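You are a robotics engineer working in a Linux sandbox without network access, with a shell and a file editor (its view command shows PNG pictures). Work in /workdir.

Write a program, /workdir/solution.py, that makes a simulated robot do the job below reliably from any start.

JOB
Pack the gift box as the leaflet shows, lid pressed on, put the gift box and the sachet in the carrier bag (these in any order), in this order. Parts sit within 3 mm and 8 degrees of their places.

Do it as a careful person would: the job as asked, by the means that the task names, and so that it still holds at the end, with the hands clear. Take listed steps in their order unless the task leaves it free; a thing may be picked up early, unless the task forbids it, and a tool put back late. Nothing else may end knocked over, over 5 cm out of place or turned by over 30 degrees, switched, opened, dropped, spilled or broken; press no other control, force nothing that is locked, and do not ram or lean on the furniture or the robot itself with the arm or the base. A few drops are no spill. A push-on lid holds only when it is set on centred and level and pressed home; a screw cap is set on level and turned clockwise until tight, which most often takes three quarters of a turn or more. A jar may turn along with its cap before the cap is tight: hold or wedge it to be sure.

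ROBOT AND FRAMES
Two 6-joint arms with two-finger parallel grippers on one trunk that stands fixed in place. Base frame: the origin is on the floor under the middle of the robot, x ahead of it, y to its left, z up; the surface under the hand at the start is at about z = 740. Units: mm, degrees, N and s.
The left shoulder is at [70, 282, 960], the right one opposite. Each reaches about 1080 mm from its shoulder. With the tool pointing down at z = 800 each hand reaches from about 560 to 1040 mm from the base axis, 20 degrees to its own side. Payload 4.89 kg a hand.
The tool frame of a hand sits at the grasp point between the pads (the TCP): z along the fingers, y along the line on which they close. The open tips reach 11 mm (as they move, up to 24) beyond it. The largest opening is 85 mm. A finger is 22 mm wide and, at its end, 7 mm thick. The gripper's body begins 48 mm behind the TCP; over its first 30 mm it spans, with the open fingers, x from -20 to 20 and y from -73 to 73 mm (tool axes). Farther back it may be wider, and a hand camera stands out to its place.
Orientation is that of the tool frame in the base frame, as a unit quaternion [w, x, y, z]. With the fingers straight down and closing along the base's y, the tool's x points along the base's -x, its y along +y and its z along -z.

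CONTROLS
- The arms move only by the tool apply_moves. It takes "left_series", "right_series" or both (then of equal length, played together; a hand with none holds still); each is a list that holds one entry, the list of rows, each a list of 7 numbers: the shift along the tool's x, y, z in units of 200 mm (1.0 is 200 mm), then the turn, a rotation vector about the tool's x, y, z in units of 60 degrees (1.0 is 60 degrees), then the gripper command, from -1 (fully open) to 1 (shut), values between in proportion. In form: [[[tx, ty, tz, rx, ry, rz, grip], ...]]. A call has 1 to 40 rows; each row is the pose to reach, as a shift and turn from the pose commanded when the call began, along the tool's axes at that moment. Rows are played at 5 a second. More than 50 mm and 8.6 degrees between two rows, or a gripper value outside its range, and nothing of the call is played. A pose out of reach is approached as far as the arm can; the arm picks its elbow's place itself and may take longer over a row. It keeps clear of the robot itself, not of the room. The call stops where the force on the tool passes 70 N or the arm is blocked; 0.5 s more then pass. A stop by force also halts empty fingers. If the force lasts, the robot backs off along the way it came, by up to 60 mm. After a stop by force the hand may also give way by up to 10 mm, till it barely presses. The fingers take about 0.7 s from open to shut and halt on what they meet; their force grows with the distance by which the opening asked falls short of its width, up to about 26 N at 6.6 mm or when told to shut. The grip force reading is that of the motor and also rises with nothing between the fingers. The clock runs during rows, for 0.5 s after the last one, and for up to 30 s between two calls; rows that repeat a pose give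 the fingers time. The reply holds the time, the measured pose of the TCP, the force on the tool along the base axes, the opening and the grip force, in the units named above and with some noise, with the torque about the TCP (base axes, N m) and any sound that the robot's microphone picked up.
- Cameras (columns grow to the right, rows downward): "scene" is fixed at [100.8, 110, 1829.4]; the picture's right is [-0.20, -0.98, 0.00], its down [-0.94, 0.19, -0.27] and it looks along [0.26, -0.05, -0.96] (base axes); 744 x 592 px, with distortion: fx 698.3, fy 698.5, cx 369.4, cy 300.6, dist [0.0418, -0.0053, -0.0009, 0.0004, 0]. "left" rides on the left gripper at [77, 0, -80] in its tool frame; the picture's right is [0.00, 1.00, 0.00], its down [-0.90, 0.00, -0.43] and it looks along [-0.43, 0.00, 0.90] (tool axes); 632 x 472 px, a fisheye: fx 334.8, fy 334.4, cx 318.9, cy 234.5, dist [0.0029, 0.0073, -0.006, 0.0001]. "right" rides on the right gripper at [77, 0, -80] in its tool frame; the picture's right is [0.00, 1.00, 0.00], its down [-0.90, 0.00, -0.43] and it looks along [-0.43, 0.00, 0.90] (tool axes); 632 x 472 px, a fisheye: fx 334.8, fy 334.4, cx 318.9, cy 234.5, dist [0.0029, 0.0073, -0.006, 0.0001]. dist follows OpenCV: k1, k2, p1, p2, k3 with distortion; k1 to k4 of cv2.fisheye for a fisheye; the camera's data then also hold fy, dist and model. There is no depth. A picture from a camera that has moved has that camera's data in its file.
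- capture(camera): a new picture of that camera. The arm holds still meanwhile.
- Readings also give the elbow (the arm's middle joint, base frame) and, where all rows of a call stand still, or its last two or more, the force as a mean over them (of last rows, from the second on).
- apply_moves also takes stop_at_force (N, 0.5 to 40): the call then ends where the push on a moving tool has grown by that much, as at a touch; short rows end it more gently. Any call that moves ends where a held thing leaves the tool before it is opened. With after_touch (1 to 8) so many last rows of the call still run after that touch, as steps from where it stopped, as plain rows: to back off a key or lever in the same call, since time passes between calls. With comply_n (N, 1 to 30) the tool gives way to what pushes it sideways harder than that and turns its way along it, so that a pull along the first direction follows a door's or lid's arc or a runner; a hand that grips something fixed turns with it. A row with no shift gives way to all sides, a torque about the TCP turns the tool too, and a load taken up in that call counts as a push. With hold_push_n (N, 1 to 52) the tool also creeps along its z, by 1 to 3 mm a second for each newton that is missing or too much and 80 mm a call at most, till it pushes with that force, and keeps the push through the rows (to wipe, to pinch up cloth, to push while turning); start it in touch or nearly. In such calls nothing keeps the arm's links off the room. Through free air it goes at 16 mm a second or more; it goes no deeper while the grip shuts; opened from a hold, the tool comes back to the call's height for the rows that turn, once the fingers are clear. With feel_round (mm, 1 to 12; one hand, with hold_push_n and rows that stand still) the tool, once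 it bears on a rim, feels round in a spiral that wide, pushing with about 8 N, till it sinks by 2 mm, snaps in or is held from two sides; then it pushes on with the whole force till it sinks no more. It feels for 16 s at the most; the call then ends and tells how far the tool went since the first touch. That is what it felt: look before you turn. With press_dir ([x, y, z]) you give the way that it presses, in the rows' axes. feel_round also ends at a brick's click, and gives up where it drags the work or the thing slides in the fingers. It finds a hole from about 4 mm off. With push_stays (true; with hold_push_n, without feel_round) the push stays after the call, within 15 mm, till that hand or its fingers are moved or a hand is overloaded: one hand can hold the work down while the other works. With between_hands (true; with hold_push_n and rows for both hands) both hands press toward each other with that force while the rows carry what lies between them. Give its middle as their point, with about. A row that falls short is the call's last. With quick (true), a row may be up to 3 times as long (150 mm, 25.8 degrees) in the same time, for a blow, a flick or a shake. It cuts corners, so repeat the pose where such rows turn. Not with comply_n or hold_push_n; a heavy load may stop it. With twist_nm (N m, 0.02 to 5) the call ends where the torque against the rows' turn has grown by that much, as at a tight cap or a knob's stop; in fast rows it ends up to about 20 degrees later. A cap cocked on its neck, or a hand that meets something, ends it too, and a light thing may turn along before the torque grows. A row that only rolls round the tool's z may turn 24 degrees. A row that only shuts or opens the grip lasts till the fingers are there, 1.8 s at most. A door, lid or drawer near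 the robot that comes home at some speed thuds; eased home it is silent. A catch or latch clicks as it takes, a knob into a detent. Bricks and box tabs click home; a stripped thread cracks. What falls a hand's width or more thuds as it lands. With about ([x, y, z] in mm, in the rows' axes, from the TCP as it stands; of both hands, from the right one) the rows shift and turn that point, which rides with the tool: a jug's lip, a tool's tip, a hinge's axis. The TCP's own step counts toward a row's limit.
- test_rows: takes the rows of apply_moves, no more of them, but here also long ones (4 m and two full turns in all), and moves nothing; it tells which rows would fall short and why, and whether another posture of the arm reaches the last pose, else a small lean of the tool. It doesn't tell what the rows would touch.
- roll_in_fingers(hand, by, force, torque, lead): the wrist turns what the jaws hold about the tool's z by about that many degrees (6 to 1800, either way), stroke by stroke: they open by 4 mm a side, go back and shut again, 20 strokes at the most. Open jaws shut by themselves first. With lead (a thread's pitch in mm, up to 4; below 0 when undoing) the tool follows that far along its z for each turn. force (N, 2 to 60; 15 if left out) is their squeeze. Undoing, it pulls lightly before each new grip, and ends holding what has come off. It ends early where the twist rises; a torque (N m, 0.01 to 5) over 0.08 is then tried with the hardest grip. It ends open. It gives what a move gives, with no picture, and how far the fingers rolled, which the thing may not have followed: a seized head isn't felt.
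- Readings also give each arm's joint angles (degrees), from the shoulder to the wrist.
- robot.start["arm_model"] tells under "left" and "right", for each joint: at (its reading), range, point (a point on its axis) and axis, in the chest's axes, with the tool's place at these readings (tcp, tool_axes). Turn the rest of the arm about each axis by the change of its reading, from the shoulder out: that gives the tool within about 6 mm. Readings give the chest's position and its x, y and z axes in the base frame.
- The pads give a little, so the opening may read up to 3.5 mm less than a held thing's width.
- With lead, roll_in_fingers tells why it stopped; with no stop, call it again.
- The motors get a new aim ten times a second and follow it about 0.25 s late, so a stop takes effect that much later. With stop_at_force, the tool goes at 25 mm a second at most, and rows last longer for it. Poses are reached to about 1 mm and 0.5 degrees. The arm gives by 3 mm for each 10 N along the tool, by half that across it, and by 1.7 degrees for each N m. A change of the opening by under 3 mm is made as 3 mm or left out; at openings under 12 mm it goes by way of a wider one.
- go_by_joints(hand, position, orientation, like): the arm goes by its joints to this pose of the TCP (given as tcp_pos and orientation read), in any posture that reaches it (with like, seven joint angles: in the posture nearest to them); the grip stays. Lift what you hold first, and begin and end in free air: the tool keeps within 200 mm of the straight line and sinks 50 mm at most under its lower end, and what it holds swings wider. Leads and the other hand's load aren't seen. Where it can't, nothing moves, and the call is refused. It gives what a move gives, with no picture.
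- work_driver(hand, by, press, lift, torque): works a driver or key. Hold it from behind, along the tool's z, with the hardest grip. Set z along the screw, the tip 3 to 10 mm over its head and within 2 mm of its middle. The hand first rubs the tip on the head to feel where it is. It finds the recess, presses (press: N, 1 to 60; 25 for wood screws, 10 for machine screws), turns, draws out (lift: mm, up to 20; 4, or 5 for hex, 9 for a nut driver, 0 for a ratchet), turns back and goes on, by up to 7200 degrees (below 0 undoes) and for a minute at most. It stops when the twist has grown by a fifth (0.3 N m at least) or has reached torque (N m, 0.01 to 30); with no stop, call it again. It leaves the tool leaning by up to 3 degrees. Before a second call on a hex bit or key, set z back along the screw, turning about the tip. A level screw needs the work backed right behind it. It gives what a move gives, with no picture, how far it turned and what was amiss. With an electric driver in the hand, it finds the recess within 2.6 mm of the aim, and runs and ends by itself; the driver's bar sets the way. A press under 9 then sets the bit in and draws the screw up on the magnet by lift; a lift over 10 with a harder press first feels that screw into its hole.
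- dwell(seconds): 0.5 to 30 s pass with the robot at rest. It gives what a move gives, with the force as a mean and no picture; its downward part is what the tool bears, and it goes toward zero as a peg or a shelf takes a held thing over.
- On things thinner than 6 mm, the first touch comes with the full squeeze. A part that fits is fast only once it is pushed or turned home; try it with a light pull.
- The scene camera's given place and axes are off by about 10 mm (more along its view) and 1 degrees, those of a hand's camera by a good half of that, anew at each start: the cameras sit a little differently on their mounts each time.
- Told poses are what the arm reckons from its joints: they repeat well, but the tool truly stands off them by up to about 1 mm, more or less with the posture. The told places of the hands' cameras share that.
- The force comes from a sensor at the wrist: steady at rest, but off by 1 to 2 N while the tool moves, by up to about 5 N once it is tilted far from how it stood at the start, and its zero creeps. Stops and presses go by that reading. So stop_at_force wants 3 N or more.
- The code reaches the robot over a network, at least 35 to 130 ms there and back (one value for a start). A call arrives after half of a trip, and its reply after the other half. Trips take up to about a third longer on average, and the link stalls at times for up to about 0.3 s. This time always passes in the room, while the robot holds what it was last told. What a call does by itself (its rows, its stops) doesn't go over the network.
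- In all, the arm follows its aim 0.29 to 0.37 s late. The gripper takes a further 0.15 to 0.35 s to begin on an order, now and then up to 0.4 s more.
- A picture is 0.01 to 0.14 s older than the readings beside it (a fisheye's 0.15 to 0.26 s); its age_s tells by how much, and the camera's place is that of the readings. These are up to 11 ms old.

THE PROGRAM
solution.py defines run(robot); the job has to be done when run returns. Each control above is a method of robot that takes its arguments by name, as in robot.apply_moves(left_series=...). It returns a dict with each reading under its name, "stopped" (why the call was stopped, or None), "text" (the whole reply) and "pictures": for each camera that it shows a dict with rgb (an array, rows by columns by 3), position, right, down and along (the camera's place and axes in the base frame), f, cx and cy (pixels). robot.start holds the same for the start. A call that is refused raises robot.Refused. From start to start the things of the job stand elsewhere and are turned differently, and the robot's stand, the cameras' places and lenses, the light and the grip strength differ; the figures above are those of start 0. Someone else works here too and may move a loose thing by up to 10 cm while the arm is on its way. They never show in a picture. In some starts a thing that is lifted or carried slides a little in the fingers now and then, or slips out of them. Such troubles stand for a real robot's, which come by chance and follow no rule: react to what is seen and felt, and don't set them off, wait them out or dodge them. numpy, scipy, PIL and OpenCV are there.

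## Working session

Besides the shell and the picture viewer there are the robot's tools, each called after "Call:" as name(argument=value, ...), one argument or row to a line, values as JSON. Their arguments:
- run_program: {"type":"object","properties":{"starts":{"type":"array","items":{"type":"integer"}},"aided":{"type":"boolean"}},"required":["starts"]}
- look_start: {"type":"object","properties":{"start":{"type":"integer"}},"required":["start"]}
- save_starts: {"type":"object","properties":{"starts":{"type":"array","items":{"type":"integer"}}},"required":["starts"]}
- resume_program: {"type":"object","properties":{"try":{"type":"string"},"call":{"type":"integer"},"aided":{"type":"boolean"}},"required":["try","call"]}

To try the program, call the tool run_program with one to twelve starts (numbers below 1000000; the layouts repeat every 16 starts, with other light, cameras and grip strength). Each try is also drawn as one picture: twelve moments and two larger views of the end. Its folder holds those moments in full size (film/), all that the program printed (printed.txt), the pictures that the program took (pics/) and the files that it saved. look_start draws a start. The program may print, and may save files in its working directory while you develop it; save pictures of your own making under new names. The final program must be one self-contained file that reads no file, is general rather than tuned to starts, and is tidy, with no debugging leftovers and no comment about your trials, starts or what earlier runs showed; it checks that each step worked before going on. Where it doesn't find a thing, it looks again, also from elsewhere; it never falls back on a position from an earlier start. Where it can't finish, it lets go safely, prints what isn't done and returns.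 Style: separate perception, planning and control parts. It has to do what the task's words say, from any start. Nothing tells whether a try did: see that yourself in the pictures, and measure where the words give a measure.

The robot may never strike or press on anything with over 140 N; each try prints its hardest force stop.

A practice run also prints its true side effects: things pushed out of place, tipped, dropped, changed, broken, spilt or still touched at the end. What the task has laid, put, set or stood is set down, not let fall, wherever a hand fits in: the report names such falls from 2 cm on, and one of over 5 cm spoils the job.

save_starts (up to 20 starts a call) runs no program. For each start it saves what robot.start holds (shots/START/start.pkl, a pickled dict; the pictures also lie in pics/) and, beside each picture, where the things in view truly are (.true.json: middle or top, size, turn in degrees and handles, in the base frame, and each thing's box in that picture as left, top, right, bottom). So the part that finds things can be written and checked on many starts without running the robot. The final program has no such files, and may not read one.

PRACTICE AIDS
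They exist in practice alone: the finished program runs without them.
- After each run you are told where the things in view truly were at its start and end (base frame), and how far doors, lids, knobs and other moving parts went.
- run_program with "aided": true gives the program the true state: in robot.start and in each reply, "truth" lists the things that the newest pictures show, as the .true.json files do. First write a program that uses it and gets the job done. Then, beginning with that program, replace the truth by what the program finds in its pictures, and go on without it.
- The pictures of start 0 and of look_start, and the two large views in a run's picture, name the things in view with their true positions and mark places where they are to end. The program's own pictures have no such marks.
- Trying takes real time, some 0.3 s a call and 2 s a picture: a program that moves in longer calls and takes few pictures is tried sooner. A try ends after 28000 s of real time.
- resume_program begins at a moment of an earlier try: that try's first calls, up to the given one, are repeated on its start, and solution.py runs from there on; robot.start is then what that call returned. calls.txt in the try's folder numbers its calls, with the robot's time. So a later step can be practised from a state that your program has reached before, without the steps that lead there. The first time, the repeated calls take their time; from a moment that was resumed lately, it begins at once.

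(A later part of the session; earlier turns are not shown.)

```bash
cd /workdir; python3 -c "
import json,pickle
for s in range(16):
    print('---',s)
    d=pickle.load(open(f'shots/{s}/start.pkl','rb'))
    print(d['left_tcp_pos'],d['left_orientation'],d['right_tcp_pos'],d['right_orientation'],d['chest position'],d['pictures']['scene']['position'],d['pictures']['scene']['along'],d['pictures']['scene']['right'], d['pictures']['scene']['f'], d['pictures']['left']['f'])
    seen={}
    for c in ['scene','left','right']:
        for t in json.load(open(f'shots/{s}/pics/000_{c}.true.json'))['things']:
            seen.setdefault(t['name'],t)
    for n,t in seen.items():
        print('  ',n,{k:v for k,v in t.items() if k not in('name','box')})
"
python3 -c "
import cv2,numpy as np
for k in range(4):
    ims=[cv2.imread(f'/workdir/shots/{s}/pics/000_scene.png') for s in range(4*k,4*k+4)]
    cv2.imwrite(f'/tmp/m{k}.png',np.vstack([np.hstack(ims[:2]),np.hstack(ims[2:])]))
"
```

```text
--- 0
[463.0, 315.7, 1198.6] [0.0, 0.0, 1.0, 0.001] [377.2, -91.2, 1258.5] [0.0, 0.0, 1.0, 0.0] [0.1, 0.1, 959.9] [ 100.8  110.  1829.4] [ 0.2642 -0.0532 -0.963 ] [-0.1973 -0.9803  0.    ] 698.3 334.8
   gift box {'centre': [488.0, 34.0, 755.0], 'size': [190.0, 58.0, 18.0], 'yaw': -88.0, 'tilt': 0, 'foot_top_z': [746.0, 764.0]}
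   black box insert {'centre': [408.0, 32.0, 758.0], 'size': [176.0, 44.0, 24.0], 'yaw': -88.0, 'tilt': 0, 'foot_top_z': [746.0, 770.0]}
   mini face cream pot {'centre': [375.0, 288.0, 766.0], 'size': [34.0, 34.0, 40.0], 'yaw': 140.0, 'tilt': 0, 'foot_top_z': [746.0, 786.0]}
   mini clay mask pot {'centre': [402.0, 352.0, 766.0], 'size': [34.0, 34.0, 40.0], 'yaw': -93.0, 'tilt': 0, 'foot_top_z': [746.0, 786.0]}
   mini night cream pot {'centre': [313.0, 206.0, 766.0], 'size': [34.0, 34.0, 40.0], 'yaw': 148.0, 'tilt': 0, 'foot_top_z': [746.0, 786.0]}
   pink guest soap {'centre': [529.0, 174.0, 766.0], 'size': [16.0, 32.0, 40.0], 'yaw': -165.0, 'tilt': 0, 'foot_top_z': [746.0, 786.0]}
   small thank-you tag {'centre': [398.0, 176.0, 766.0], 'size': [34.0, 2.0, 40.0], 'yaw': -88.0, 'tilt': 0, 'foot_top_z': [746.0, 786.0]}
   gold box lid {'centre': [297.0, -2.0, 767.0], 'size': [190.0, 58.0, 41.0], 'yaw': -78.0, 'tilt': 0, 'foot_top_z': [746.0, 787.0]}
   carrier bag {'centre': [431.0, -322.0, 802.0], 'corners': [[496.0, -440.0, 740.0], [496.0, -205.0, 740.0], [366.0, -204.0, 803.0], [366.0, -439.0, 740.0]], 'top_z': 972.0}
   sachet {'centre': [616.0, 324.0, 752.0], 'size': [82.0, 34.0, 95.0], 'yaw': -113.0, 'tilt': 99, 'foot_top_z': [727.0, 778.0]}
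--- 1
[486.1, 278.6, 1246.8] [0.0, 0.0, 1.0, 0.0] [378.7, -83.0, 1259.4] [0.0, 0.0, 1.0, 0.0] [0.1, -0.2, 960.0] [  88.5  707.7 1431.2] [ 0.449  -0.716  -0.5345] [-0.8472 -0.5313  0.    ] 623.3 334.8
   gift box {'centre': [532.0, 3.0, 755.0], 'size': [190.0, 58.0, 18.0], 'yaw': -89.0, 'tilt': 0, 'foot_top_z': [746.0, 764.0]}
   black box insert {'centre': [461.0, -62.0, 758.0], 'size': [176.0, 44.0, 24.0], 'yaw': 90.0, 'tilt': 0, 'foot_top_z': [746.0, 770.0]}
   mini face cream pot {'centre': [367.0, 268.0, 766.0], 'size': [34.0, 34.0, 40.0], 'yaw': 140.0, 'tilt': 0, 'foot_top_z': [746.0, 786.0]}
   mini clay mask pot {'centre': [325.0, 169.0, 766.0], 'size': [34.0, 34.0, 40.0], 'yaw': 8.0, 'tilt': 0, 'foot_top_z': [746.0, 786.0]}
   mini night cream pot {'centre': [554.0, 165.0, 766.0], 'size': [34.0, 34.0, 40.0], 'yaw': 36.0, 'tilt': 0, 'foot_top_z': [746.0, 786.0]}
   pink guest soap {'centre': [391.0, 84.0, 766.0], 'size': [16.0, 32.0, 40.0], 'yaw': -153.0, 'tilt': 0, 'foot_top_z': [746.0, 786.0]}
   small thank-you tag {'centre': [445.0, 146.0, 766.0], 'size': [34.0, 2.0, 40.0], 'yaw': -89.0, 'tilt': 0, 'foot_top_z': [746.0, 786.0]}
   gold box lid {'centre': [349.0, -65.0, 767.0], 'size': [190.0, 58.0, 41.0], 'yaw': 82.0, 'tilt': 0, 'foot_top_z': [746.0, 787.0]}
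   carrier bag {'centre': [481.0, -372.0, 802.0], 'corners': [[546.0, -490.0, 740.0], [546.0, -255.0, 740.0], [416.0, -254.0, 803.0], [416.0, -489.0, 740.0]], 'top_z': 972.0}
   sachet {'centre': [657.0, 295.0, 752.0], 'size': [82.0, 34.0, 95.0], 'yaw': -105.0, 'tilt': 99, 'foot_top_z': [727.0, 778.0]}
   lip balm leaflet {'centre': [689.0, 25.0, 1480.0], 'size': [420.0, 90.0, 301.0], 'yaw': -90.0, 'tilt': 0, 'foot_top_z': [1330.0, 1631.0]}
--- 2
[488.4, 275.5, 1232.9] [0.0, 0.0, 1.0, 0.0] [361.8, -137.6, 1288.2] [-0.002, 0.0, 1.0, 0.002] [0.0, -0.1, 960.0] [ 151.9   78.  1844.3] [ 0.3219 -0.0112 -0.9467] [-0.0347 -0.9994  0.    ] 788.4 334.8
   gift box {'centre': [613.0, -43.0, 755.0], 'size': [190.0, 58.0, 18.0], 'yaw': -96.0, 'tilt': 0, 'foot_top_z': [746.0, 764.0]}
   black box insert {'centre': [511.0, 18.0, 758.0], 'size': [176.0, 44.0, 24.0], 'yaw': -90.0, 'tilt': 0, 'foot_top_z': [746.0, 770.0]}
   mini face cream pot {'centre': [588.0, 379.0, 764.0], 'size': [34.0, 34.0, 40.0], 'yaw': -148.0, 'tilt': 18, 'foot_top_z': [737.0, 790.0]}
   mini clay mask pot {'centre': [368.0, 152.0, 763.0], 'size': [34.0, 34.0, 40.0], 'yaw': 99.0, 'tilt': 12, 'foot_top_z': [739.0, 787.0]}
   mini night cream pot {'centre': [438.0, 256.0, 766.0], 'size': [34.0, 34.0, 40.0], 'yaw': 146.0, 'tilt': 0, 'foot_top_z': [746.0, 786.0]}
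   pink guest soap {'centre': [387.0, 279.0, 766.0], 'size': [16.0, 32.0, 40.0], 'yaw': -155.0, 'tilt': 0, 'foot_top_z': [746.0, 786.0]}
   small thank-you tag {'centre': [506.0, 163.0, 766.0], 'size': [34.0, 2.0, 40.0], 'yaw': -90.0, 'tilt': 0, 'foot_top_z': [746.0, 786.0]}
   gold box lid {'centre': [428.0, 18.0, 767.0], 'size': [190.0, 58.0, 41.0], 'yaw': -90.0, 'tilt': 0, 'foot_top_z': [746.0, 787.0]}
   carrier bag {'centre': [531.0, -322.0, 802.0], 'corners': [[596.0, -440.0, 740.0], [596.0, -205.0, 740.0], [466.0, -204.0, 803.0], [466.0, -439.0, 740.0]], 'top_z': 972.0}
   sachet {'centre': [620.0, 245.0, 794.0], 'size': [82.0, 34.0, 95.0], 'yaw': 61.0, 'tilt': 0, 'foot_top_z': [746.0, 841.0]}
   lip balm leaflet {'centre': [739.0, 75.0, 1480.0], 'size': [420.0, 90.0, 301.0], 'yaw': -90.0, 'tilt': 0, 'foot_top_z': [1330.0, 1631.0]}
--- 3
[451.0, 147.8, 1245.9] [0.0, 0.0, 1.0, 0.0] [541.5, -358.4, 1200.6] [0.0, 0.0, 1.0, 0.0] [0.0, -0.0, 960.1] [ 106.6 -261.7 1797.1] [ 0.3985  0.1278 -0.9082] [ 0.3053 -0.9523  0.    ] 716.8 334.8
   gift box {'centre': [601.0, -104.0, 755.0], 'size': [190.0, 58.0, 18.0], 'yaw': 83.0, 'tilt': 0, 'foot_top_z': [746.0, 764.0]}
   black box insert {'centre': [504.0, -123.0, 758.0], 'size': [176.0, 44.0, 24.0], 'yaw': -92.0, 'tilt': 0, 'foot_top_z': [746.0, 770.0]}
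   mini face cream pot {'centre': [388.0, 38.0, 766.0], 'size': [34.0, 34.0, 40.0], 'yaw': 48.0, 'tilt': 0, 'foot_top_z': [746.0, 786.0]}
   mini clay mask pot {'centre': [530.0, 159.0, 766.0], 'size': [34.0, 34.0, 40.0], 'yaw': 30.0, 'tilt': 0, 'foot_top_z': [746.0, 786.0]}
   mini night cream pot {'centre': [443.0, 99.0, 766.0], 'size': [34.0, 34.0, 40.0], 'yaw': -102.0, 'tilt': 0, 'foot_top_z': [746.0, 786.0]}
   pink guest soap {'centre': [599.0, 65.0, 766.0], 'size': [16.0, 32.0, 40.0], 'yaw': 64.0, 'tilt': 0, 'foot_top_z': [746.0, 786.0]}
   small thank-you tag {'centre': [503.0, 22.0, 766.0], 'size': [34.0, 2.0, 40.0], 'yaw': -92.0, 'tilt': 0, 'foot_top_z': [746.0, 786.0]}
   gold box lid {'centre': [382.0, -151.0, 767.0], 'size': [190.0, 58.0, 41.0], 'yaw': -102.0, 'tilt': 0, 'foot_top_z': [746.0, 787.0]}
   carrier bag {'centre': [531.0, -472.0, 802.0], 'corners': [[596.0, -590.0, 740.0], [596.0, -355.0, 740.0], [466.0, -354.0, 803.0], [466.0, -589.0, 740.0]], 'top_z': 972.0}
   sachet {'centre': [614.0, 175.0, 794.0], 'size': [82.0, 34.0, 95.0], 'yaw': -86.0, 'tilt': 0, 'foot_top_z': [746.0, 841.0]}
--- 4
[414.9, 230.1, 1266.1] [0.0, 0.0, 1.0, -0.001] [437.6, -183.4, 1251.1] [0.0, 0.0, 1.0, 0.0] [0.3, -0.1, 959.9] [  12.3 -113.7 1784.8] [ 0.4627  0.079  -0.883 ] [ 0.1684 -0.9857  0.    ] 734.2 334.8
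   gift box {'centre': [542.0, -48.0, 755.0], 'size': [190.0, 58.0, 18.0], 'yaw': -90.0, 'tilt': 0, 'foot_top_z': [746.0, 764.0]}
   black box insert {'centre': [457.0, -72.0, 758.0], 'size': [176.0, 44.0, 24.0], 'yaw': 82.0, 'tilt': 0, 'foot_top_z': [746.0, 770.0]}
   mini face cream pot {'centre': [323.0, 246.0, 763.0], 'size': [34.0, 34.0, 40.0], 'yaw': 156.0, 'tilt': 15, 'foot_top_z': [738.0, 789.0]}
   mini clay mask pot {'centre': [554.0, 89.0, 766.0], 'size': [34.0, 34.0, 40.0], 'yaw': 160.0, 'tilt': 0, 'foot_top_z': [746.0, 786.0]}
   mini night cream pot {'centre': [484.0, 159.0, 766.0], 'size': [34.0, 34.0, 40.0], 'yaw': -98.0, 'tilt': 0, 'foot_top_z': [746.0, 786.0]}
   pink guest soap {'centre': [475.0, 44.0, 766.0], 'size': [16.0, 32.0, 40.0], 'yaw': 117.0, 'tilt': 0, 'foot_top_z': [746.0, 786.0]}
   small thank-you tag {'centre': [457.0, 97.0, 766.0], 'size': [34.0, 2.0, 40.0], 'yaw': -90.0, 'tilt': 0, 'foot_top_z': [746.0, 786.0]}
   gold box lid {'centre': [336.0, -126.0, 766.0], 'size': [190.0, 58.0, 41.0], 'yaw': 82.0, 'tilt': 6, 'foot_top_z': [740.0, 792.0]}
   carrier bag {'centre': [481.0, -372.0, 802.0], 'corners': [[546.0, -490.0, 740.0], [546.0, -255.0, 740.0], [416.0, -255.0, 803.0], [416.0, -490.0, 740.0]], 'top_z': 972.0}
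   sachet {'centre': [512.0, 254.0, 794.0], 'size': [82.0, 34.0, 95.0], 'yaw': 148.0, 'tilt': 0, 'foot_top_z': [746.0, 841.0]}
   lip balm leaflet {'centre': [689.0, 25.0, 1480.0], 'size': [420.0, 90.0, 301.0], 'yaw': -90.0, 'tilt': 0, 'foot_top_z': [1330.0, 1631.0]}
   travel set leaflet {'centre': [794.0, 25.0, 1480.0], 'size': [420.0, 90.0, 301.0], 'yaw': -90.0, 'tilt': 0, 'foot_top_z': [1330.0, 1631.0]}
--- 5
[440.3, 347.0, 1232.4] [0.0, 0.0, 1.0, 0.0] [378.1, -88.5, 1281.2] [0.0, 0.0, 1.0, 0.0] [-0.0, 0.0, 959.9] [-284.   969.3 2176.3] [ 0.4157 -0.5356 -0.7351] [-0.79   -0.6132  0.    ] 788.4 334.8
   gift box {'centre': [497.0, 5.0, 755.0], 'size': [190.0, 58.0, 18.0], 'yaw': 81.0, 'tilt': 0, 'foot_top_z': [746.0, 764.0]}
   black box insert {'centre': [388.0, -39.0, 758.0], 'size': [176.0, 44.0, 24.0], 'yaw': -93.0, 'tilt': 0, 'foot_top_z': [746.0, 770.0]}
   mini face cream pot {'centre': [334.0, 337.0, 760.0], 'size': [34.0, 34.0, 40.0], 'yaw': -135.0, 'tilt': 0, 'foot_top_z': [740.0, 780.0]}
   mini clay mask pot {'centre': [518.0, 175.0, 766.0], 'size': [34.0, 34.0, 40.0], 'yaw': 166.0, 'tilt': 0, 'foot_top_z': [746.0, 786.0]}
   mini night cream pot {'centre': [284.0, 253.0, 766.0], 'size': [34.0, 34.0, 40.0], 'yaw': -40.0, 'tilt': 0, 'foot_top_z': [746.0, 786.0]}
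   pink guest soap {'centre': [536.0, 300.0, 766.0], 'size': [16.0, 32.0, 40.0], 'yaw': -108.0, 'tilt': 0, 'foot_top_z': [746.0, 786.0]}
   small thank-you tag {'centre': [390.0, 106.0, 766.0], 'size': [34.0, 2.0, 40.0], 'yaw': -93.0, 'tilt': 0, 'foot_top_z': [746.0, 786.0]}
   gold box lid {'centre': [286.0, -127.0, 767.0], 'size': [190.0, 58.0, 41.0], 'yaw': -95.0, 'tilt': 0, 'foot_top_z': [746.0, 787.0]}
   carrier bag {'centre': [431.0, -372.0, 802.0], 'corners': [[496.0, -490.0, 740.0], [496.0, -255.0, 740.0], [366.0, -254.0, 803.0], [366.0, -489.0, 740.0]], 'top_z': 972.0}
   sachet {'centre': [424.0, 297.0, 794.0], 'size': [82.0, 34.0, 95.0], 'yaw': 152.0, 'tilt': 0, 'foot_top_z': [746.0, 841.0]}
   lip balm leaflet {'centre': [639.0, 25.0, 1480.0], 'size': [420.0, 90.0, 301.0], 'yaw': -90.0, 'tilt': 0, 'foot_top_z': [1330.0, 1631.0]}
   travel set leaflet {'centre': [744.0, 25.0, 1480.0], 'size': [420.0, 90.0, 301.0], 'yaw': -90.0, 'tilt': 0, 'foot_top_z': [1330.0, 1631.0]}
--- 6
[472.4, 301.7, 1188.4] [-0.001, 0.0, 1.0, 0.0] [377.9, -86.5, 1228.2] [-0.001, 0.0, 1.0, 0.0] [0.1, -0.1, 959.8] [  46.7   80.1 1788.5] [ 0.3799 -0.0515 -0.9236] [-0.1343 -0.9909  0.    ] 741.6 334.8
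   gift box {'centre': [535.0, 2.0, 755.0], 'size': [190.0, 58.0, 18.0], 'yaw': -92.0, 'tilt': 0, 'foot_top_z': [746.0, 764.0]}
   black box insert {'centre': [455.0, 5.0, 758.0], 'size': [176.0, 44.0, 24.0], 'yaw': -92.0, 'tilt': 0, 'foot_top_z': [746.0, 770.0]}
   mini face cream pot {'centre': [325.0, 274.0, 763.0], 'size': [34.0, 34.0, 40.0], 'yaw': 98.0, 'tilt': 14, 'foot_top_z': [739.0, 787.0]}
   mini clay mask pot {'centre': [340.0, 153.0, 766.0], 'size': [34.0, 34.0, 40.0], 'yaw': -61.0, 'tilt': 0, 'foot_top_z': [746.0, 786.0]}
   mini night cream pot {'centre': [520.0, 154.0, 766.0], 'size': [34.0, 34.0, 40.0], 'yaw': -68.0, 'tilt': 0, 'foot_top_z': [746.0, 786.0]}
   pink guest soap {'centre': [397.0, 135.0, 766.0], 'size': [16.0, 32.0, 40.0], 'yaw': 41.0, 'tilt': 0, 'foot_top_z': [746.0, 786.0]}
   small thank-you tag {'centre': [455.0, 150.0, 766.0], 'size': [34.0, 2.0, 40.0], 'yaw': -92.0, 'tilt': 0, 'foot_top_z': [746.0, 786.0]}
   gold box lid {'centre': [372.0, 8.0, 767.0], 'size': [190.0, 58.0, 41.0], 'yaw': -92.0, 'tilt': 0, 'foot_top_z': [746.0, 787.0]}
   carrier bag {'centre': [481.0, -322.0, 802.0], 'corners': [[546.0, -440.0, 740.0], [546.0, -205.0, 740.0], [416.0, -205.0, 803.0], [416.0, -440.0, 740.0]], 'top_z': 972.0}
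   sachet {'centre': [518.0, 340.0, 794.0], 'size': [82.0, 34.0, 95.0], 'yaw': -119.0, 'tilt': 0, 'foot_top_z': [746.0, 841.0]}
--- 7
[480.5, 288.5, 1208.8] [0.0, 0.0, 1.0, 0.0] [457.8, -122.5, 1187.2] [0.0, 0.0, 1.0, 0.0] [0.1, 0.0, 959.9] [ 103.3 -100.3 1764.3] [ 0.4139  0.0984 -0.905 ] [ 0.2312 -0.9729  0.    ] 642.1 334.8
   gift box {'centre': [533.0, 9.0, 755.0], 'size': [190.0, 58.0, 18.0], 'yaw': 95.0, 'tilt': 0, 'foot_top_z': [746.0, 764.0]}
   black box insert {'centre': [465.0, -40.0, 758.0], 'size': [176.0, 44.0, 24.0], 'yaw': -88.0, 'tilt': 0, 'foot_top_z': [746.0, 770.0]}
   mini face cream pot {'centre': [457.0, 286.0, 766.0], 'size': [34.0, 34.0, 40.0], 'yaw': -119.0, 'tilt': 0, 'foot_top_z': [746.0, 786.0]}
   mini clay mask pot {'centre': [316.0, 257.0, 763.0], 'size': [34.0, 34.0, 40.0], 'yaw': -148.0, 'tilt': 14, 'foot_top_z': [738.0, 788.0]}
   mini night cream pot {'centre': [385.0, 323.0, 763.0], 'size': [34.0, 34.0, 40.0], 'yaw': 9.0, 'tilt': 14, 'foot_top_z': [739.0, 787.0]}
   pink guest soap {'centre': [350.0, 193.0, 766.0], 'size': [16.0, 32.0, 40.0], 'yaw': -149.0, 'tilt': 0, 'foot_top_z': [746.0, 786.0]}
   small thank-you tag {'centre': [455.0, 104.0, 766.0], 'size': [34.0, 2.0, 40.0], 'yaw': -88.0, 'tilt': 0, 'foot_top_z': [746.0, 786.0]}
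   gold box lid {'centre': [365.0, -76.0, 767.0], 'size': [190.0, 58.0, 41.0], 'yaw': 110.0, 'tilt': 0, 'foot_top_z': [746.0, 787.0]}
   carrier bag {'centre': [481.0, -372.0, 802.0], 'corners': [[546.0, -490.0, 740.0], [546.0, -255.0, 740.0], [416.0, -254.0, 803.0], [416.0, -489.0, 740.0]], 'top_z': 972.0}
   sachet {'centre': [574.0, 310.0, 794.0], 'size': [82.0, 34.0, 95.0], 'yaw': -175.0, 'tilt': 0, 'foot_top_z': [746.0, 841.0]}
   lip balm leaflet {'centre': [689.0, 25.0, 1480.0], 'size': [420.0, 90.0, 301.0], 'yaw': -90.0, 'tilt': 0, 'foot_top_z': [1330.0, 1631.0]}
--- 8
[502.7, 429.8, 1197.0] [0.0, 0.0, 1.0, 0.0] [385.5, -43.8, 1232.1] [0.0, 0.001, 1.0, 0.0] [-0.0, -0.0, 959.9] [ 183.7  254.8 1823.3] [ 0.2723 -0.1362 -0.9525] [-0.4474 -0.8943  0.    ] 788.4 334.8
   gift box {'centre': [547.0, 95.0, 755.0], 'size': [190.0, 58.0, 18.0], 'yaw': 94.0, 'tilt': 0, 'foot_top_z': [746.0, 764.0]}
   black box insert {'centre': [464.0, 61.0, 758.0], 'size': [176.0, 44.0, 24.0], 'yaw': 90.0, 'tilt': 0, 'foot_top_z': [746.0, 770.0]}
   mini face cream pot {'centre': [399.0, 307.0, 766.0], 'size': [34.0, 34.0, 40.0], 'yaw': 40.0, 'tilt': 0, 'foot_top_z': [746.0, 786.0]}
   mini clay mask pot {'centre': [311.0, 336.0, 764.0], 'size': [34.0, 34.0, 40.0], 'yaw': -170.0, 'tilt': 17, 'foot_top_z': [739.0, 788.0]}
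   mini night cream pot {'centre': [551.0, 413.0, 763.0], 'size': [34.0, 34.0, 40.0], 'yaw': -132.0, 'tilt': 14, 'foot_top_z': [738.0, 788.0]}
   pink guest soap {'centre': [580.0, 334.0, 766.0], 'size': [16.0, 32.0, 40.0], 'yaw': -168.0, 'tilt': 0, 'foot_top_z': [746.0, 786.0]}
   small thank-you tag {'centre': [448.0, 189.0, 766.0], 'size': [34.0, 2.0, 40.0], 'yaw': -88.0, 'tilt': 0, 'foot_top_z': [746.0, 786.0]}
   gold box lid {'centre': [374.0, 41.0, 767.0], 'size': [190.0, 58.0, 41.0], 'yaw': -88.0, 'tilt': 0, 'foot_top_z': [746.0, 787.0]}
   carrier bag {'centre': [481.0, -272.0, 802.0], 'corners': [[546.0, -390.0, 740.0], [546.0, -155.0, 740.0], [416.0, -155.0, 803.0], [416.0, -390.0, 740.0]], 'top_z': 972.0}
   sachet {'centre': [578.0, 273.0, 794.0], 'size': [82.0, 34.0, 95.0], 'yaw': -177.0, 'tilt': 0, 'foot_top_z': [746.0, 841.0]}
   lip balm leaflet {'centre': [689.0, 125.0, 1480.0], 'size': [420.0, 90.0, 301.0], 'yaw': -90.0, 'tilt': 0, 'foot_top_z': [1330.0, 1631.0]}
--- 9
[472.9, 485.1, 1248.9] [0.0, 0.0, 1.0, 0.0] [387.7, -24.2, 1191.5] [0.0, 0.0, 1.0, -0.001] [-0.0, 0.1, 960.1] [ -51.7 1298.5 1207.1] [ 0.3847 -0.9045 -0.184 ] [-0.9202 -0.3914  0.    ] 788.4 334.8
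   gift box {'centre': [400.0, 122.0, 755.0], 'size': [190.0, 58.0, 18.0], 'yaw': -178.0, 'tilt': 0, 'foot_top_z': [746.0, 764.0]}
   black box insert {'centre': [357.0, -16.0, 758.0], 'size': [176.0, 44.0, 24.0], 'yaw': -95.0, 'tilt': 0, 'foot_top_z': [746.0, 770.0]}
   mini face cream pot {'centre': [389.0, 284.0, 766.0], 'size': [34.0, 34.0, 40.0], 'yaw': -162.0, 'tilt': 0, 'foot_top_z': [746.0, 786.0]}
   mini clay mask pot {'centre': [259.0, 146.0, 766.0], 'size': [34.0, 34.0, 40.0], 'yaw': 116.0, 'tilt': 0, 'foot_top_z': [746.0, 786.0]}
   mini night cream pot {'centre': [512.0, 357.0, 760.0], 'size': [34.0, 34.0, 40.0], 'yaw': -75.0, 'tilt': 0, 'foot_top_z': [740.0, 780.0]}
   pink guest soap {'centre': [201.0, 301.0, 748.0], 'size': [16.0, 32.0, 40.0], 'yaw': 85.0, 'tilt': 90, 'foot_top_z': [740.0, 756.0]}
   small thank-you tag {'centre': [350.0, 208.0, 766.0], 'size': [34.0, 2.0, 40.0], 'yaw': -91.0, 'tilt': 0, 'foot_top_z': [746.0, 786.0]}
   gold box lid {'centre': [248.0, -1.0, 767.0], 'size': [190.0, 58.0, 41.0], 'yaw': -91.0, 'tilt': 0, 'foot_top_z': [746.0, 787.0]}
   carrier bag {'centre': [381.0, -272.0, 802.0], 'corners': [[446.0, -390.0, 740.0], [446.0, -155.0, 740.0], [316.0, -155.0, 803.0], [316.0, -390.0, 740.0]], 'top_z': 972.0}
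   sachet {'centre': [414.0, 383.0, 794.0], 'size': [82.0, 34.0, 95.0], 'yaw': -33.0, 'tilt': 0, 'foot_top_z': [746.0, 841.0]}
   lip balm leaflet {'centre': [589.0, 125.0, 1480.0], 'size': [420.0, 90.0, 301.0], 'yaw': -90.0, 'tilt': 0, 'foot_top_z': [1330.0, 1631.0]}
   travel set leaflet {'centre': [694.0, 125.0, 1480.0], 'size': [420.0, 90.0, 301.0], 'yaw': -90.0, 'tilt': 0, 'foot_top_z': [1330.0, 1631.0]}
   gift box leaflet {'centre': [619.0, 67.0, 873.0], 'size': [420.0, 193.0, 265.0], 'yaw': -90.0, 'tilt': 0, 'foot_top_z': [740.0, 1005.0]}
--- 10
[502.9, 396.4, 1198.0] [0.0, 0.0, 1.0, 0.0] [375.8, -96.8, 1276.1] [0.0, 0.0, 1.0, 0.0] [0.1, 0.1, 960.1] [  39.8  102.4 1821.1] [ 0.3922 -0.0228 -0.9196] [-0.0581 -0.9983  0.    ] 651.5 334.8
   gift box {'centre': [571.0, -15.0, 755.0], 'size': [190.0, 58.0, 18.0], 'yaw': -90.0, 'tilt': 0, 'foot_top_z': [746.0, 764.0]}
   black box insert {'centre': [450.0, 20.0, 758.0], 'size': [176.0, 44.0, 24.0], 'yaw': 95.0, 'tilt': 0, 'foot_top_z': [746.0, 770.0]}
   mini face cream pot {'centre': [535.0, 150.0, 766.0], 'size': [34.0, 34.0, 40.0], 'yaw': 97.0, 'tilt': 0, 'foot_top_z': [746.0, 786.0]}
   mini clay mask pot {'centre': [633.0, 229.0, 757.0], 'size': [34.0, 34.0, 40.0], 'yaw': -93.0, 'tilt': 90, 'foot_top_z': [733.0, 780.0]}
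   mini night cream pot {'centre': [528.0, 377.0, 763.0], 'size': [34.0, 34.0, 40.0], 'yaw': -163.0, 'tilt': 13, 'foot_top_z': [739.0, 787.0]}
   pink guest soap {'centre': [488.0, 275.0, 766.0], 'size': [16.0, 32.0, 40.0], 'yaw': 168.0, 'tilt': 0, 'foot_top_z': [746.0, 786.0]}
   small thank-you tag {'centre': [455.0, 156.0, 766.0], 'size': [34.0, 2.0, 40.0], 'yaw': -91.0, 'tilt': 0, 'foot_top_z': [746.0, 786.0]}
   gold box lid {'centre': [374.0, 13.0, 767.0], 'size': [190.0, 58.0, 41.0], 'yaw': -91.0, 'tilt': 0, 'foot_top_z': [746.0, 787.0]}
   carrier bag {'centre': [481.0, -322.0, 802.0], 'corners': [[546.0, -440.0, 740.0], [546.0, -205.0, 740.0], [416.0, -204.0, 803.0], [416.0, -439.0, 740.0]], 'top_z': 972.0}
   sachet {'centre': [365.0, 388.0, 787.0], 'size': [82.0, 34.0, 95.0], 'yaw': 178.0, 'tilt': 0, 'foot_top_z': [740.0, 835.0]}
   lip balm leaflet {'centre': [689.0, 75.0, 1480.0], 'size': [420.0, 90.0, 301.0], 'yaw': -90.0, 'tilt': 0, 'foot_top_z': [1330.0, 1631.0]}
--- 11
[451.4, 332.5, 1268.1] [0.0, 0.0, 1.0, 0.0] [457.5, -123.2, 1209.9] [0.0, 0.0, 1.0, 0.0] [0.2, -0.2, 959.9] [  77.5   46.4 1857.5] [ 0.2845 -0.0011 -0.9587] [-0.0039 -1.      0.    ] 599.6 334.8
   gift box {'centre': [454.0, -8.0, 755.0], 'size': [190.0, 58.0, 18.0], 'yaw': -83.0, 'tilt': 0, 'foot_top_z': [746.0, 764.0]}
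   black box insert {'centre': [361.0, -32.0, 758.0], 'size': [176.0, 44.0, 24.0], 'yaw': -90.0, 'tilt': 0, 'foot_top_z': [746.0, 770.0]}
   mini face cream pot {'centre': [345.0, 283.0, 766.0], 'size': [34.0, 34.0, 40.0], 'yaw': 138.0, 'tilt': 0, 'foot_top_z': [746.0, 786.0]}
   mini clay mask pot {'centre': [235.0, 330.0, 763.0], 'size': [34.0, 34.0, 40.0], 'yaw': 0.0, 'tilt': 16, 'foot_top_z': [739.0, 788.0]}
   mini night cream pot {'centre': [533.0, 301.0, 757.0], 'size': [34.0, 34.0, 40.0], 'yaw': -99.0, 'tilt': 90, 'foot_top_z': [737.0, 777.0]}
   pink guest soap {'centre': [218.0, 114.0, 760.0], 'size': [16.0, 32.0, 40.0], 'yaw': -71.0, 'tilt': 0, 'foot_top_z': [740.0, 780.0]}
   small thank-you tag {'centre': [356.0, 113.0, 766.0], 'size': [34.0, 2.0, 40.0], 'yaw': -90.0, 'tilt': 0, 'foot_top_z': [746.0, 786.0]}
   gold box lid {'centre': [231.0, -47.0, 766.0], 'size': [190.0, 58.0, 41.0], 'yaw': 77.0, 'tilt': 7, 'foot_top_z': [740.0, 792.0]}
   carrier bag {'centre': [381.0, -372.0, 802.0], 'corners': [[446.0, -490.0, 740.0], [446.0, -255.0, 740.0], [316.0, -255.0, 803.0], [316.0, -490.0, 740.0]], 'top_z': 972.0}
   sachet {'centre': [460.0, 203.0, 794.0], 'size': [82.0, 34.0, 95.0], 'yaw': 83.0, 'tilt': 0, 'foot_top_z': [746.0, 841.0]}
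   lip balm leaflet {'centre': [589.0, 25.0, 1480.0], 'size': [420.0, 90.0, 301.0], 'yaw': -90.0, 'tilt': 0, 'foot_top_z': [1330.0, 1631.0]}
   travel set leaflet {'centre': [694.0, 25.0, 1480.0], 'size': [420.0, 90.0, 301.0], 'yaw': -90.0, 'tilt': 0, 'foot_top_z': [1330.0, 1631.0]}
   gift box leaflet {'centre': [619.0, -104.0, 873.0], 'size': [420.0, 193.0, 265.0], 'yaw': -90.0, 'tilt': 0, 'foot_top_z': [740.0, 1005.0]}
--- 12
[371.2, 113.6, 1255.4] [0.0, 0.0, 1.0, 0.0] [442.0, -171.5, 1224.5] [0.001, -0.001, 1.0, 0.001] [0.0, -0.0, 960.2] [  73.    67.4 1828.5] [ 0.2796 -0.0932 -0.9556] [-0.3162 -0.9487  0.    ] 683.3 334.8
   gift box {'centre': [527.0, -85.0, 755.0], 'size': [190.0, 58.0, 18.0], 'yaw': -92.0, 'tilt': 0, 'foot_top_z': [746.0, 764.0]}
   black box insert {'centre': [447.0, -82.0, 758.0], 'size': [176.0, 44.0, 24.0], 'yaw': -92.0, 'tilt': 0, 'foot_top_z': [746.0, 770.0]}
   mini face cream pot {'centre': [319.0, 153.0, 763.0], 'size': [34.0, 34.0, 40.0], 'yaw': 125.0, 'tilt': 16, 'foot_top_z': [738.0, 789.0]}
   mini clay mask pot {'centre': [514.0, 90.0, 766.0], 'size': [34.0, 34.0, 40.0], 'yaw': 118.0, 'tilt': 0, 'foot_top_z': [746.0, 786.0]}
   mini night cream pot {'centre': [316.0, 93.0, 763.0], 'size': [34.0, 34.0, 40.0], 'yaw': 169.0, 'tilt': 15, 'foot_top_z': [739.0, 788.0]}
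   pink guest soap {'centre': [472.0, 288.0, 760.0], 'size': [16.0, 32.0, 40.0], 'yaw': 137.0, 'tilt': 0, 'foot_top_z': [740.0, 780.0]}
   small thank-you tag {'centre': [448.0, 63.0, 766.0], 'size': [34.0, 2.0, 40.0], 'yaw': -92.0, 'tilt': 0, 'foot_top_z': [746.0, 786.0]}
   gold box lid {'centre': [344.0, -75.0, 767.0], 'size': [190.0, 58.0, 41.0], 'yaw': -92.0, 'tilt': 0, 'foot_top_z': [746.0, 787.0]}
   carrier bag {'centre': [481.0, -422.0, 802.0], 'corners': [[546.0, -540.0, 740.0], [546.0, -305.0, 740.0], [416.0, -304.0, 803.0], [416.0, -539.0, 740.0]], 'top_z': 972.0}
   sachet {'centre': [373.0, 262.0, 794.0], 'size': [82.0, 34.0, 95.0], 'yaw': 98.0, 'tilt': 0, 'foot_top_z': [746.0, 841.0]}
--- 13
[478.1, 292.6, 1232.3] [0.0, -0.001, 1.0, 0.0] [463.2, -99.3, 1195.8] [0.001, 0.001, 1.0, 0.001] [0.0, 0.0, 960.0] [-160.    45.8 2132. ] [ 0.3635 -0.0352 -0.9309] [-0.0963 -0.9954  0.    ] 788.4 334.8
   gift box {'centre': [491.0, -32.0, 755.0], 'size': [190.0, 58.0, 18.0], 'yaw': -90.0, 'tilt': 0, 'foot_top_z': [746.0, 764.0]}
   black box insert {'centre': [411.0, -32.0, 758.0], 'size': [176.0, 44.0, 24.0], 'yaw': -90.0, 'tilt': 0, 'foot_top_z': [746.0, 770.0]}
   mini face cream pot {'centre': [270.0, 132.0, 763.0], 'size': [34.0, 34.0, 40.0], 'yaw': -169.0, 'tilt': 13, 'foot_top_z': [739.0, 787.0]}
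   mini clay mask pot {'centre': [417.0, 225.0, 766.0], 'size': [34.0, 34.0, 40.0], 'yaw': 1.0, 'tilt': 0, 'foot_top_z': [746.0, 786.0]}
   mini night cream pot {'centre': [298.0, 308.0, 766.0], 'size': [34.0, 34.0, 40.0], 'yaw': -118.0, 'tilt': 0, 'foot_top_z': [746.0, 786.0]}
   pink guest soap {'centre': [459.0, 337.0, 760.0], 'size': [16.0, 32.0, 40.0], 'yaw': 57.0, 'tilt': 0, 'foot_top_z': [740.0, 780.0]}
   small thank-you tag {'centre': [406.0, 113.0, 766.0], 'size': [34.0, 2.0, 40.0], 'yaw': -90.0, 'tilt': 0, 'foot_top_z': [746.0, 786.0]}
   gold box lid {'centre': [309.0, -85.0, 767.0], 'size': [190.0, 58.0, 41.0], 'yaw': -85.0, 'tilt': 0, 'foot_top_z': [746.0, 787.0]}
   carrier bag {'centre': [431.0, -372.0, 802.0], 'corners': [[496.0, -490.0, 740.0], [496.0, -255.0, 740.0], [366.0, -255.0, 803.0], [366.0, -490.0, 740.0]], 'top_z': 972.0}
   sachet {'centre': [545.0, 255.0, 794.0], 'size': [82.0, 34.0, 95.0], 'yaw': -88.0, 'tilt': 0, 'foot_top_z': [746.0, 841.0]}
   lip balm leaflet {'centre': [639.0, 25.0, 1480.0], 'size': [420.0, 90.0, 301.0], 'yaw': -90.0, 'tilt': 0, 'foot_top_z': [1330.0, 1631.0]}
   gift box leaflet {'centre': [672.0, -94.0, 873.0], 'size': [420.0, 193.0, 265.0], 'yaw': -91.0, 'tilt': 0, 'foot_top_z': [740.0, 1005.0]}
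--- 14
[486.0, 279.1, 1249.9] [0.0, 0.0, 1.0, 0.0] [443.2, -170.2, 1230.6] [0.001, 0.0, 1.0, 0.0] [0.1, -0.1, 960.0] [ 130.7   74.6 1769.3] [ 0.3494 -0.0471 -0.9358] [-0.1336 -0.991   0.    ] 623.4 334.8
   gift box {'centre': [591.0, -43.0, 755.0], 'size': [190.0, 58.0, 18.0], 'yaw': -88.0, 'tilt': 0, 'foot_top_z': [746.0, 764.0]}
   black box insert {'centre': [511.0, -45.0, 758.0], 'size': [176.0, 44.0, 24.0], 'yaw': -88.0, 'tilt': 0, 'foot_top_z': [746.0, 770.0]}
   mini face cream pot {'centre': [477.0, 194.0, 766.0], 'size': [34.0, 34.0, 40.0], 'yaw': -74.0, 'tilt': 0, 'foot_top_z': [746.0, 786.0]}
   mini clay mask pot {'centre': [439.0, 72.0, 766.0], 'size': [34.0, 34.0, 40.0], 'yaw': -83.0, 'tilt': 0, 'foot_top_z': [746.0, 786.0]}
   mini night cream pot {'centre': [619.0, 118.0, 766.0], 'size': [34.0, 34.0, 40.0], 'yaw': -6.0, 'tilt': 0, 'foot_top_z': [746.0, 786.0]}
   pink guest soap {'centre': [357.0, 112.0, 748.0], 'size': [16.0, 32.0, 40.0], 'yaw': 125.0, 'tilt': 90, 'foot_top_z': [740.0, 756.0]}
   small thank-you tag {'centre': [502.0, 100.0, 766.0], 'size': [34.0, 2.0, 40.0], 'yaw': -88.0, 'tilt': 0, 'foot_top_z': [746.0, 786.0]}
   gold box lid {'centre': [402.0, -93.0, 767.0], 'size': [190.0, 58.0, 41.0], 'yaw': -76.0, 'tilt': 0, 'foot_top_z': [746.0, 787.0]}
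   carrier bag {'centre': [531.0, -372.0, 802.0], 'corners': [[596.0, -490.0, 740.0], [596.0, -255.0, 740.0], [466.0, -254.0, 803.0], [466.0, -489.0, 740.0]], 'top_z': 972.0}
   sachet {'centre': [559.0, 289.0, 794.0], 'size': [82.0, 34.0, 95.0], 'yaw': 156.0, 'tilt': 0, 'foot_top_z': [746.0, 841.0]}
   lip balm leaflet {'centre': [739.0, 25.0, 1480.0], 'size': [420.0, 90.0, 301.0], 'yaw': -90.0, 'tilt': 0, 'foot_top_z': [1330.0, 1631.0]}
--- 15
[387.6, 274.5, 1286.4] [0.001, -0.001, 1.0, -0.001] [466.5, -86.6, 1183.5] [0.0, 0.0, 1.0, 0.0] [-0.0, 0.0, 960.1] [ 153.2  784.6 1506.4] [ 0.3296 -0.7112 -0.6209] [-0.9073 -0.4205  0.    ] 674.0 334.8
   gift box {'centre': [541.0, 68.0, 755.0], 'size': [190.0, 58.0, 18.0], 'yaw': -90.0, 'tilt': 0, 'foot_top_z': [746.0, 764.0]}
   black box insert {'centre': [461.0, 68.0, 758.0], 'size': [176.0, 44.0, 24.0], 'yaw': -90.0, 'tilt': 0, 'foot_top_z': [746.0, 770.0]}
   mini face cream pot {'centre': [526.0, 220.0, 766.0], 'size': [34.0, 34.0, 40.0], 'yaw': 112.0, 'tilt': 0, 'foot_top_z': [746.0, 786.0]}
   mini clay mask pot {'centre': [554.0, 428.0, 764.0], 'size': [34.0, 34.0, 40.0], 'yaw': 28.0, 'tilt': 19, 'foot_top_z': [738.0, 790.0]}
   mini night cream pot {'centre': [325.0, 304.0, 764.0], 'size': [34.0, 34.0, 40.0], 'yaw': 101.0, 'tilt': 17, 'foot_top_z': [739.0, 789.0]}
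   pink guest soap {'centre': [473.0, 373.0, 766.0], 'size': [16.0, 32.0, 40.0], 'yaw': -167.0, 'tilt': 0, 'foot_top_z': [746.0, 786.0]}
   small thank-you tag {'centre': [456.0, 213.0, 766.0], 'size': [34.0, 2.0, 40.0], 'yaw': -90.0, 'tilt': 0, 'foot_top_z': [746.0, 786.0]}
   gold box lid {'centre': [378.0, 68.0, 767.0], 'size': [190.0, 58.0, 41.0], 'yaw': -90.0, 'tilt': 0, 'foot_top_z': [746.0, 787.0]}
   carrier bag {'centre': [481.0, -272.0, 802.0], 'corners': [[546.0, -390.0, 740.0], [546.0, -155.0, 740.0], [416.0, -155.0, 803.0], [416.0, -390.0, 740.0]], 'top_z': 972.0}
   sachet {'centre': [564.0, 298.0, 794.0], 'size': [82.0, 34.0, 95.0], 'yaw': -100.0, 'tilt': 0, 'foot_top_z': [746.0, 841.0]}
   lip balm leaflet {'centre': [689.0, 125.0, 1480.0], 'size': [420.0, 90.0, 301.0], 'yaw': -90.0, 'tilt': 0, 'foot_top_z': [1330.0, 1631.0]}
```

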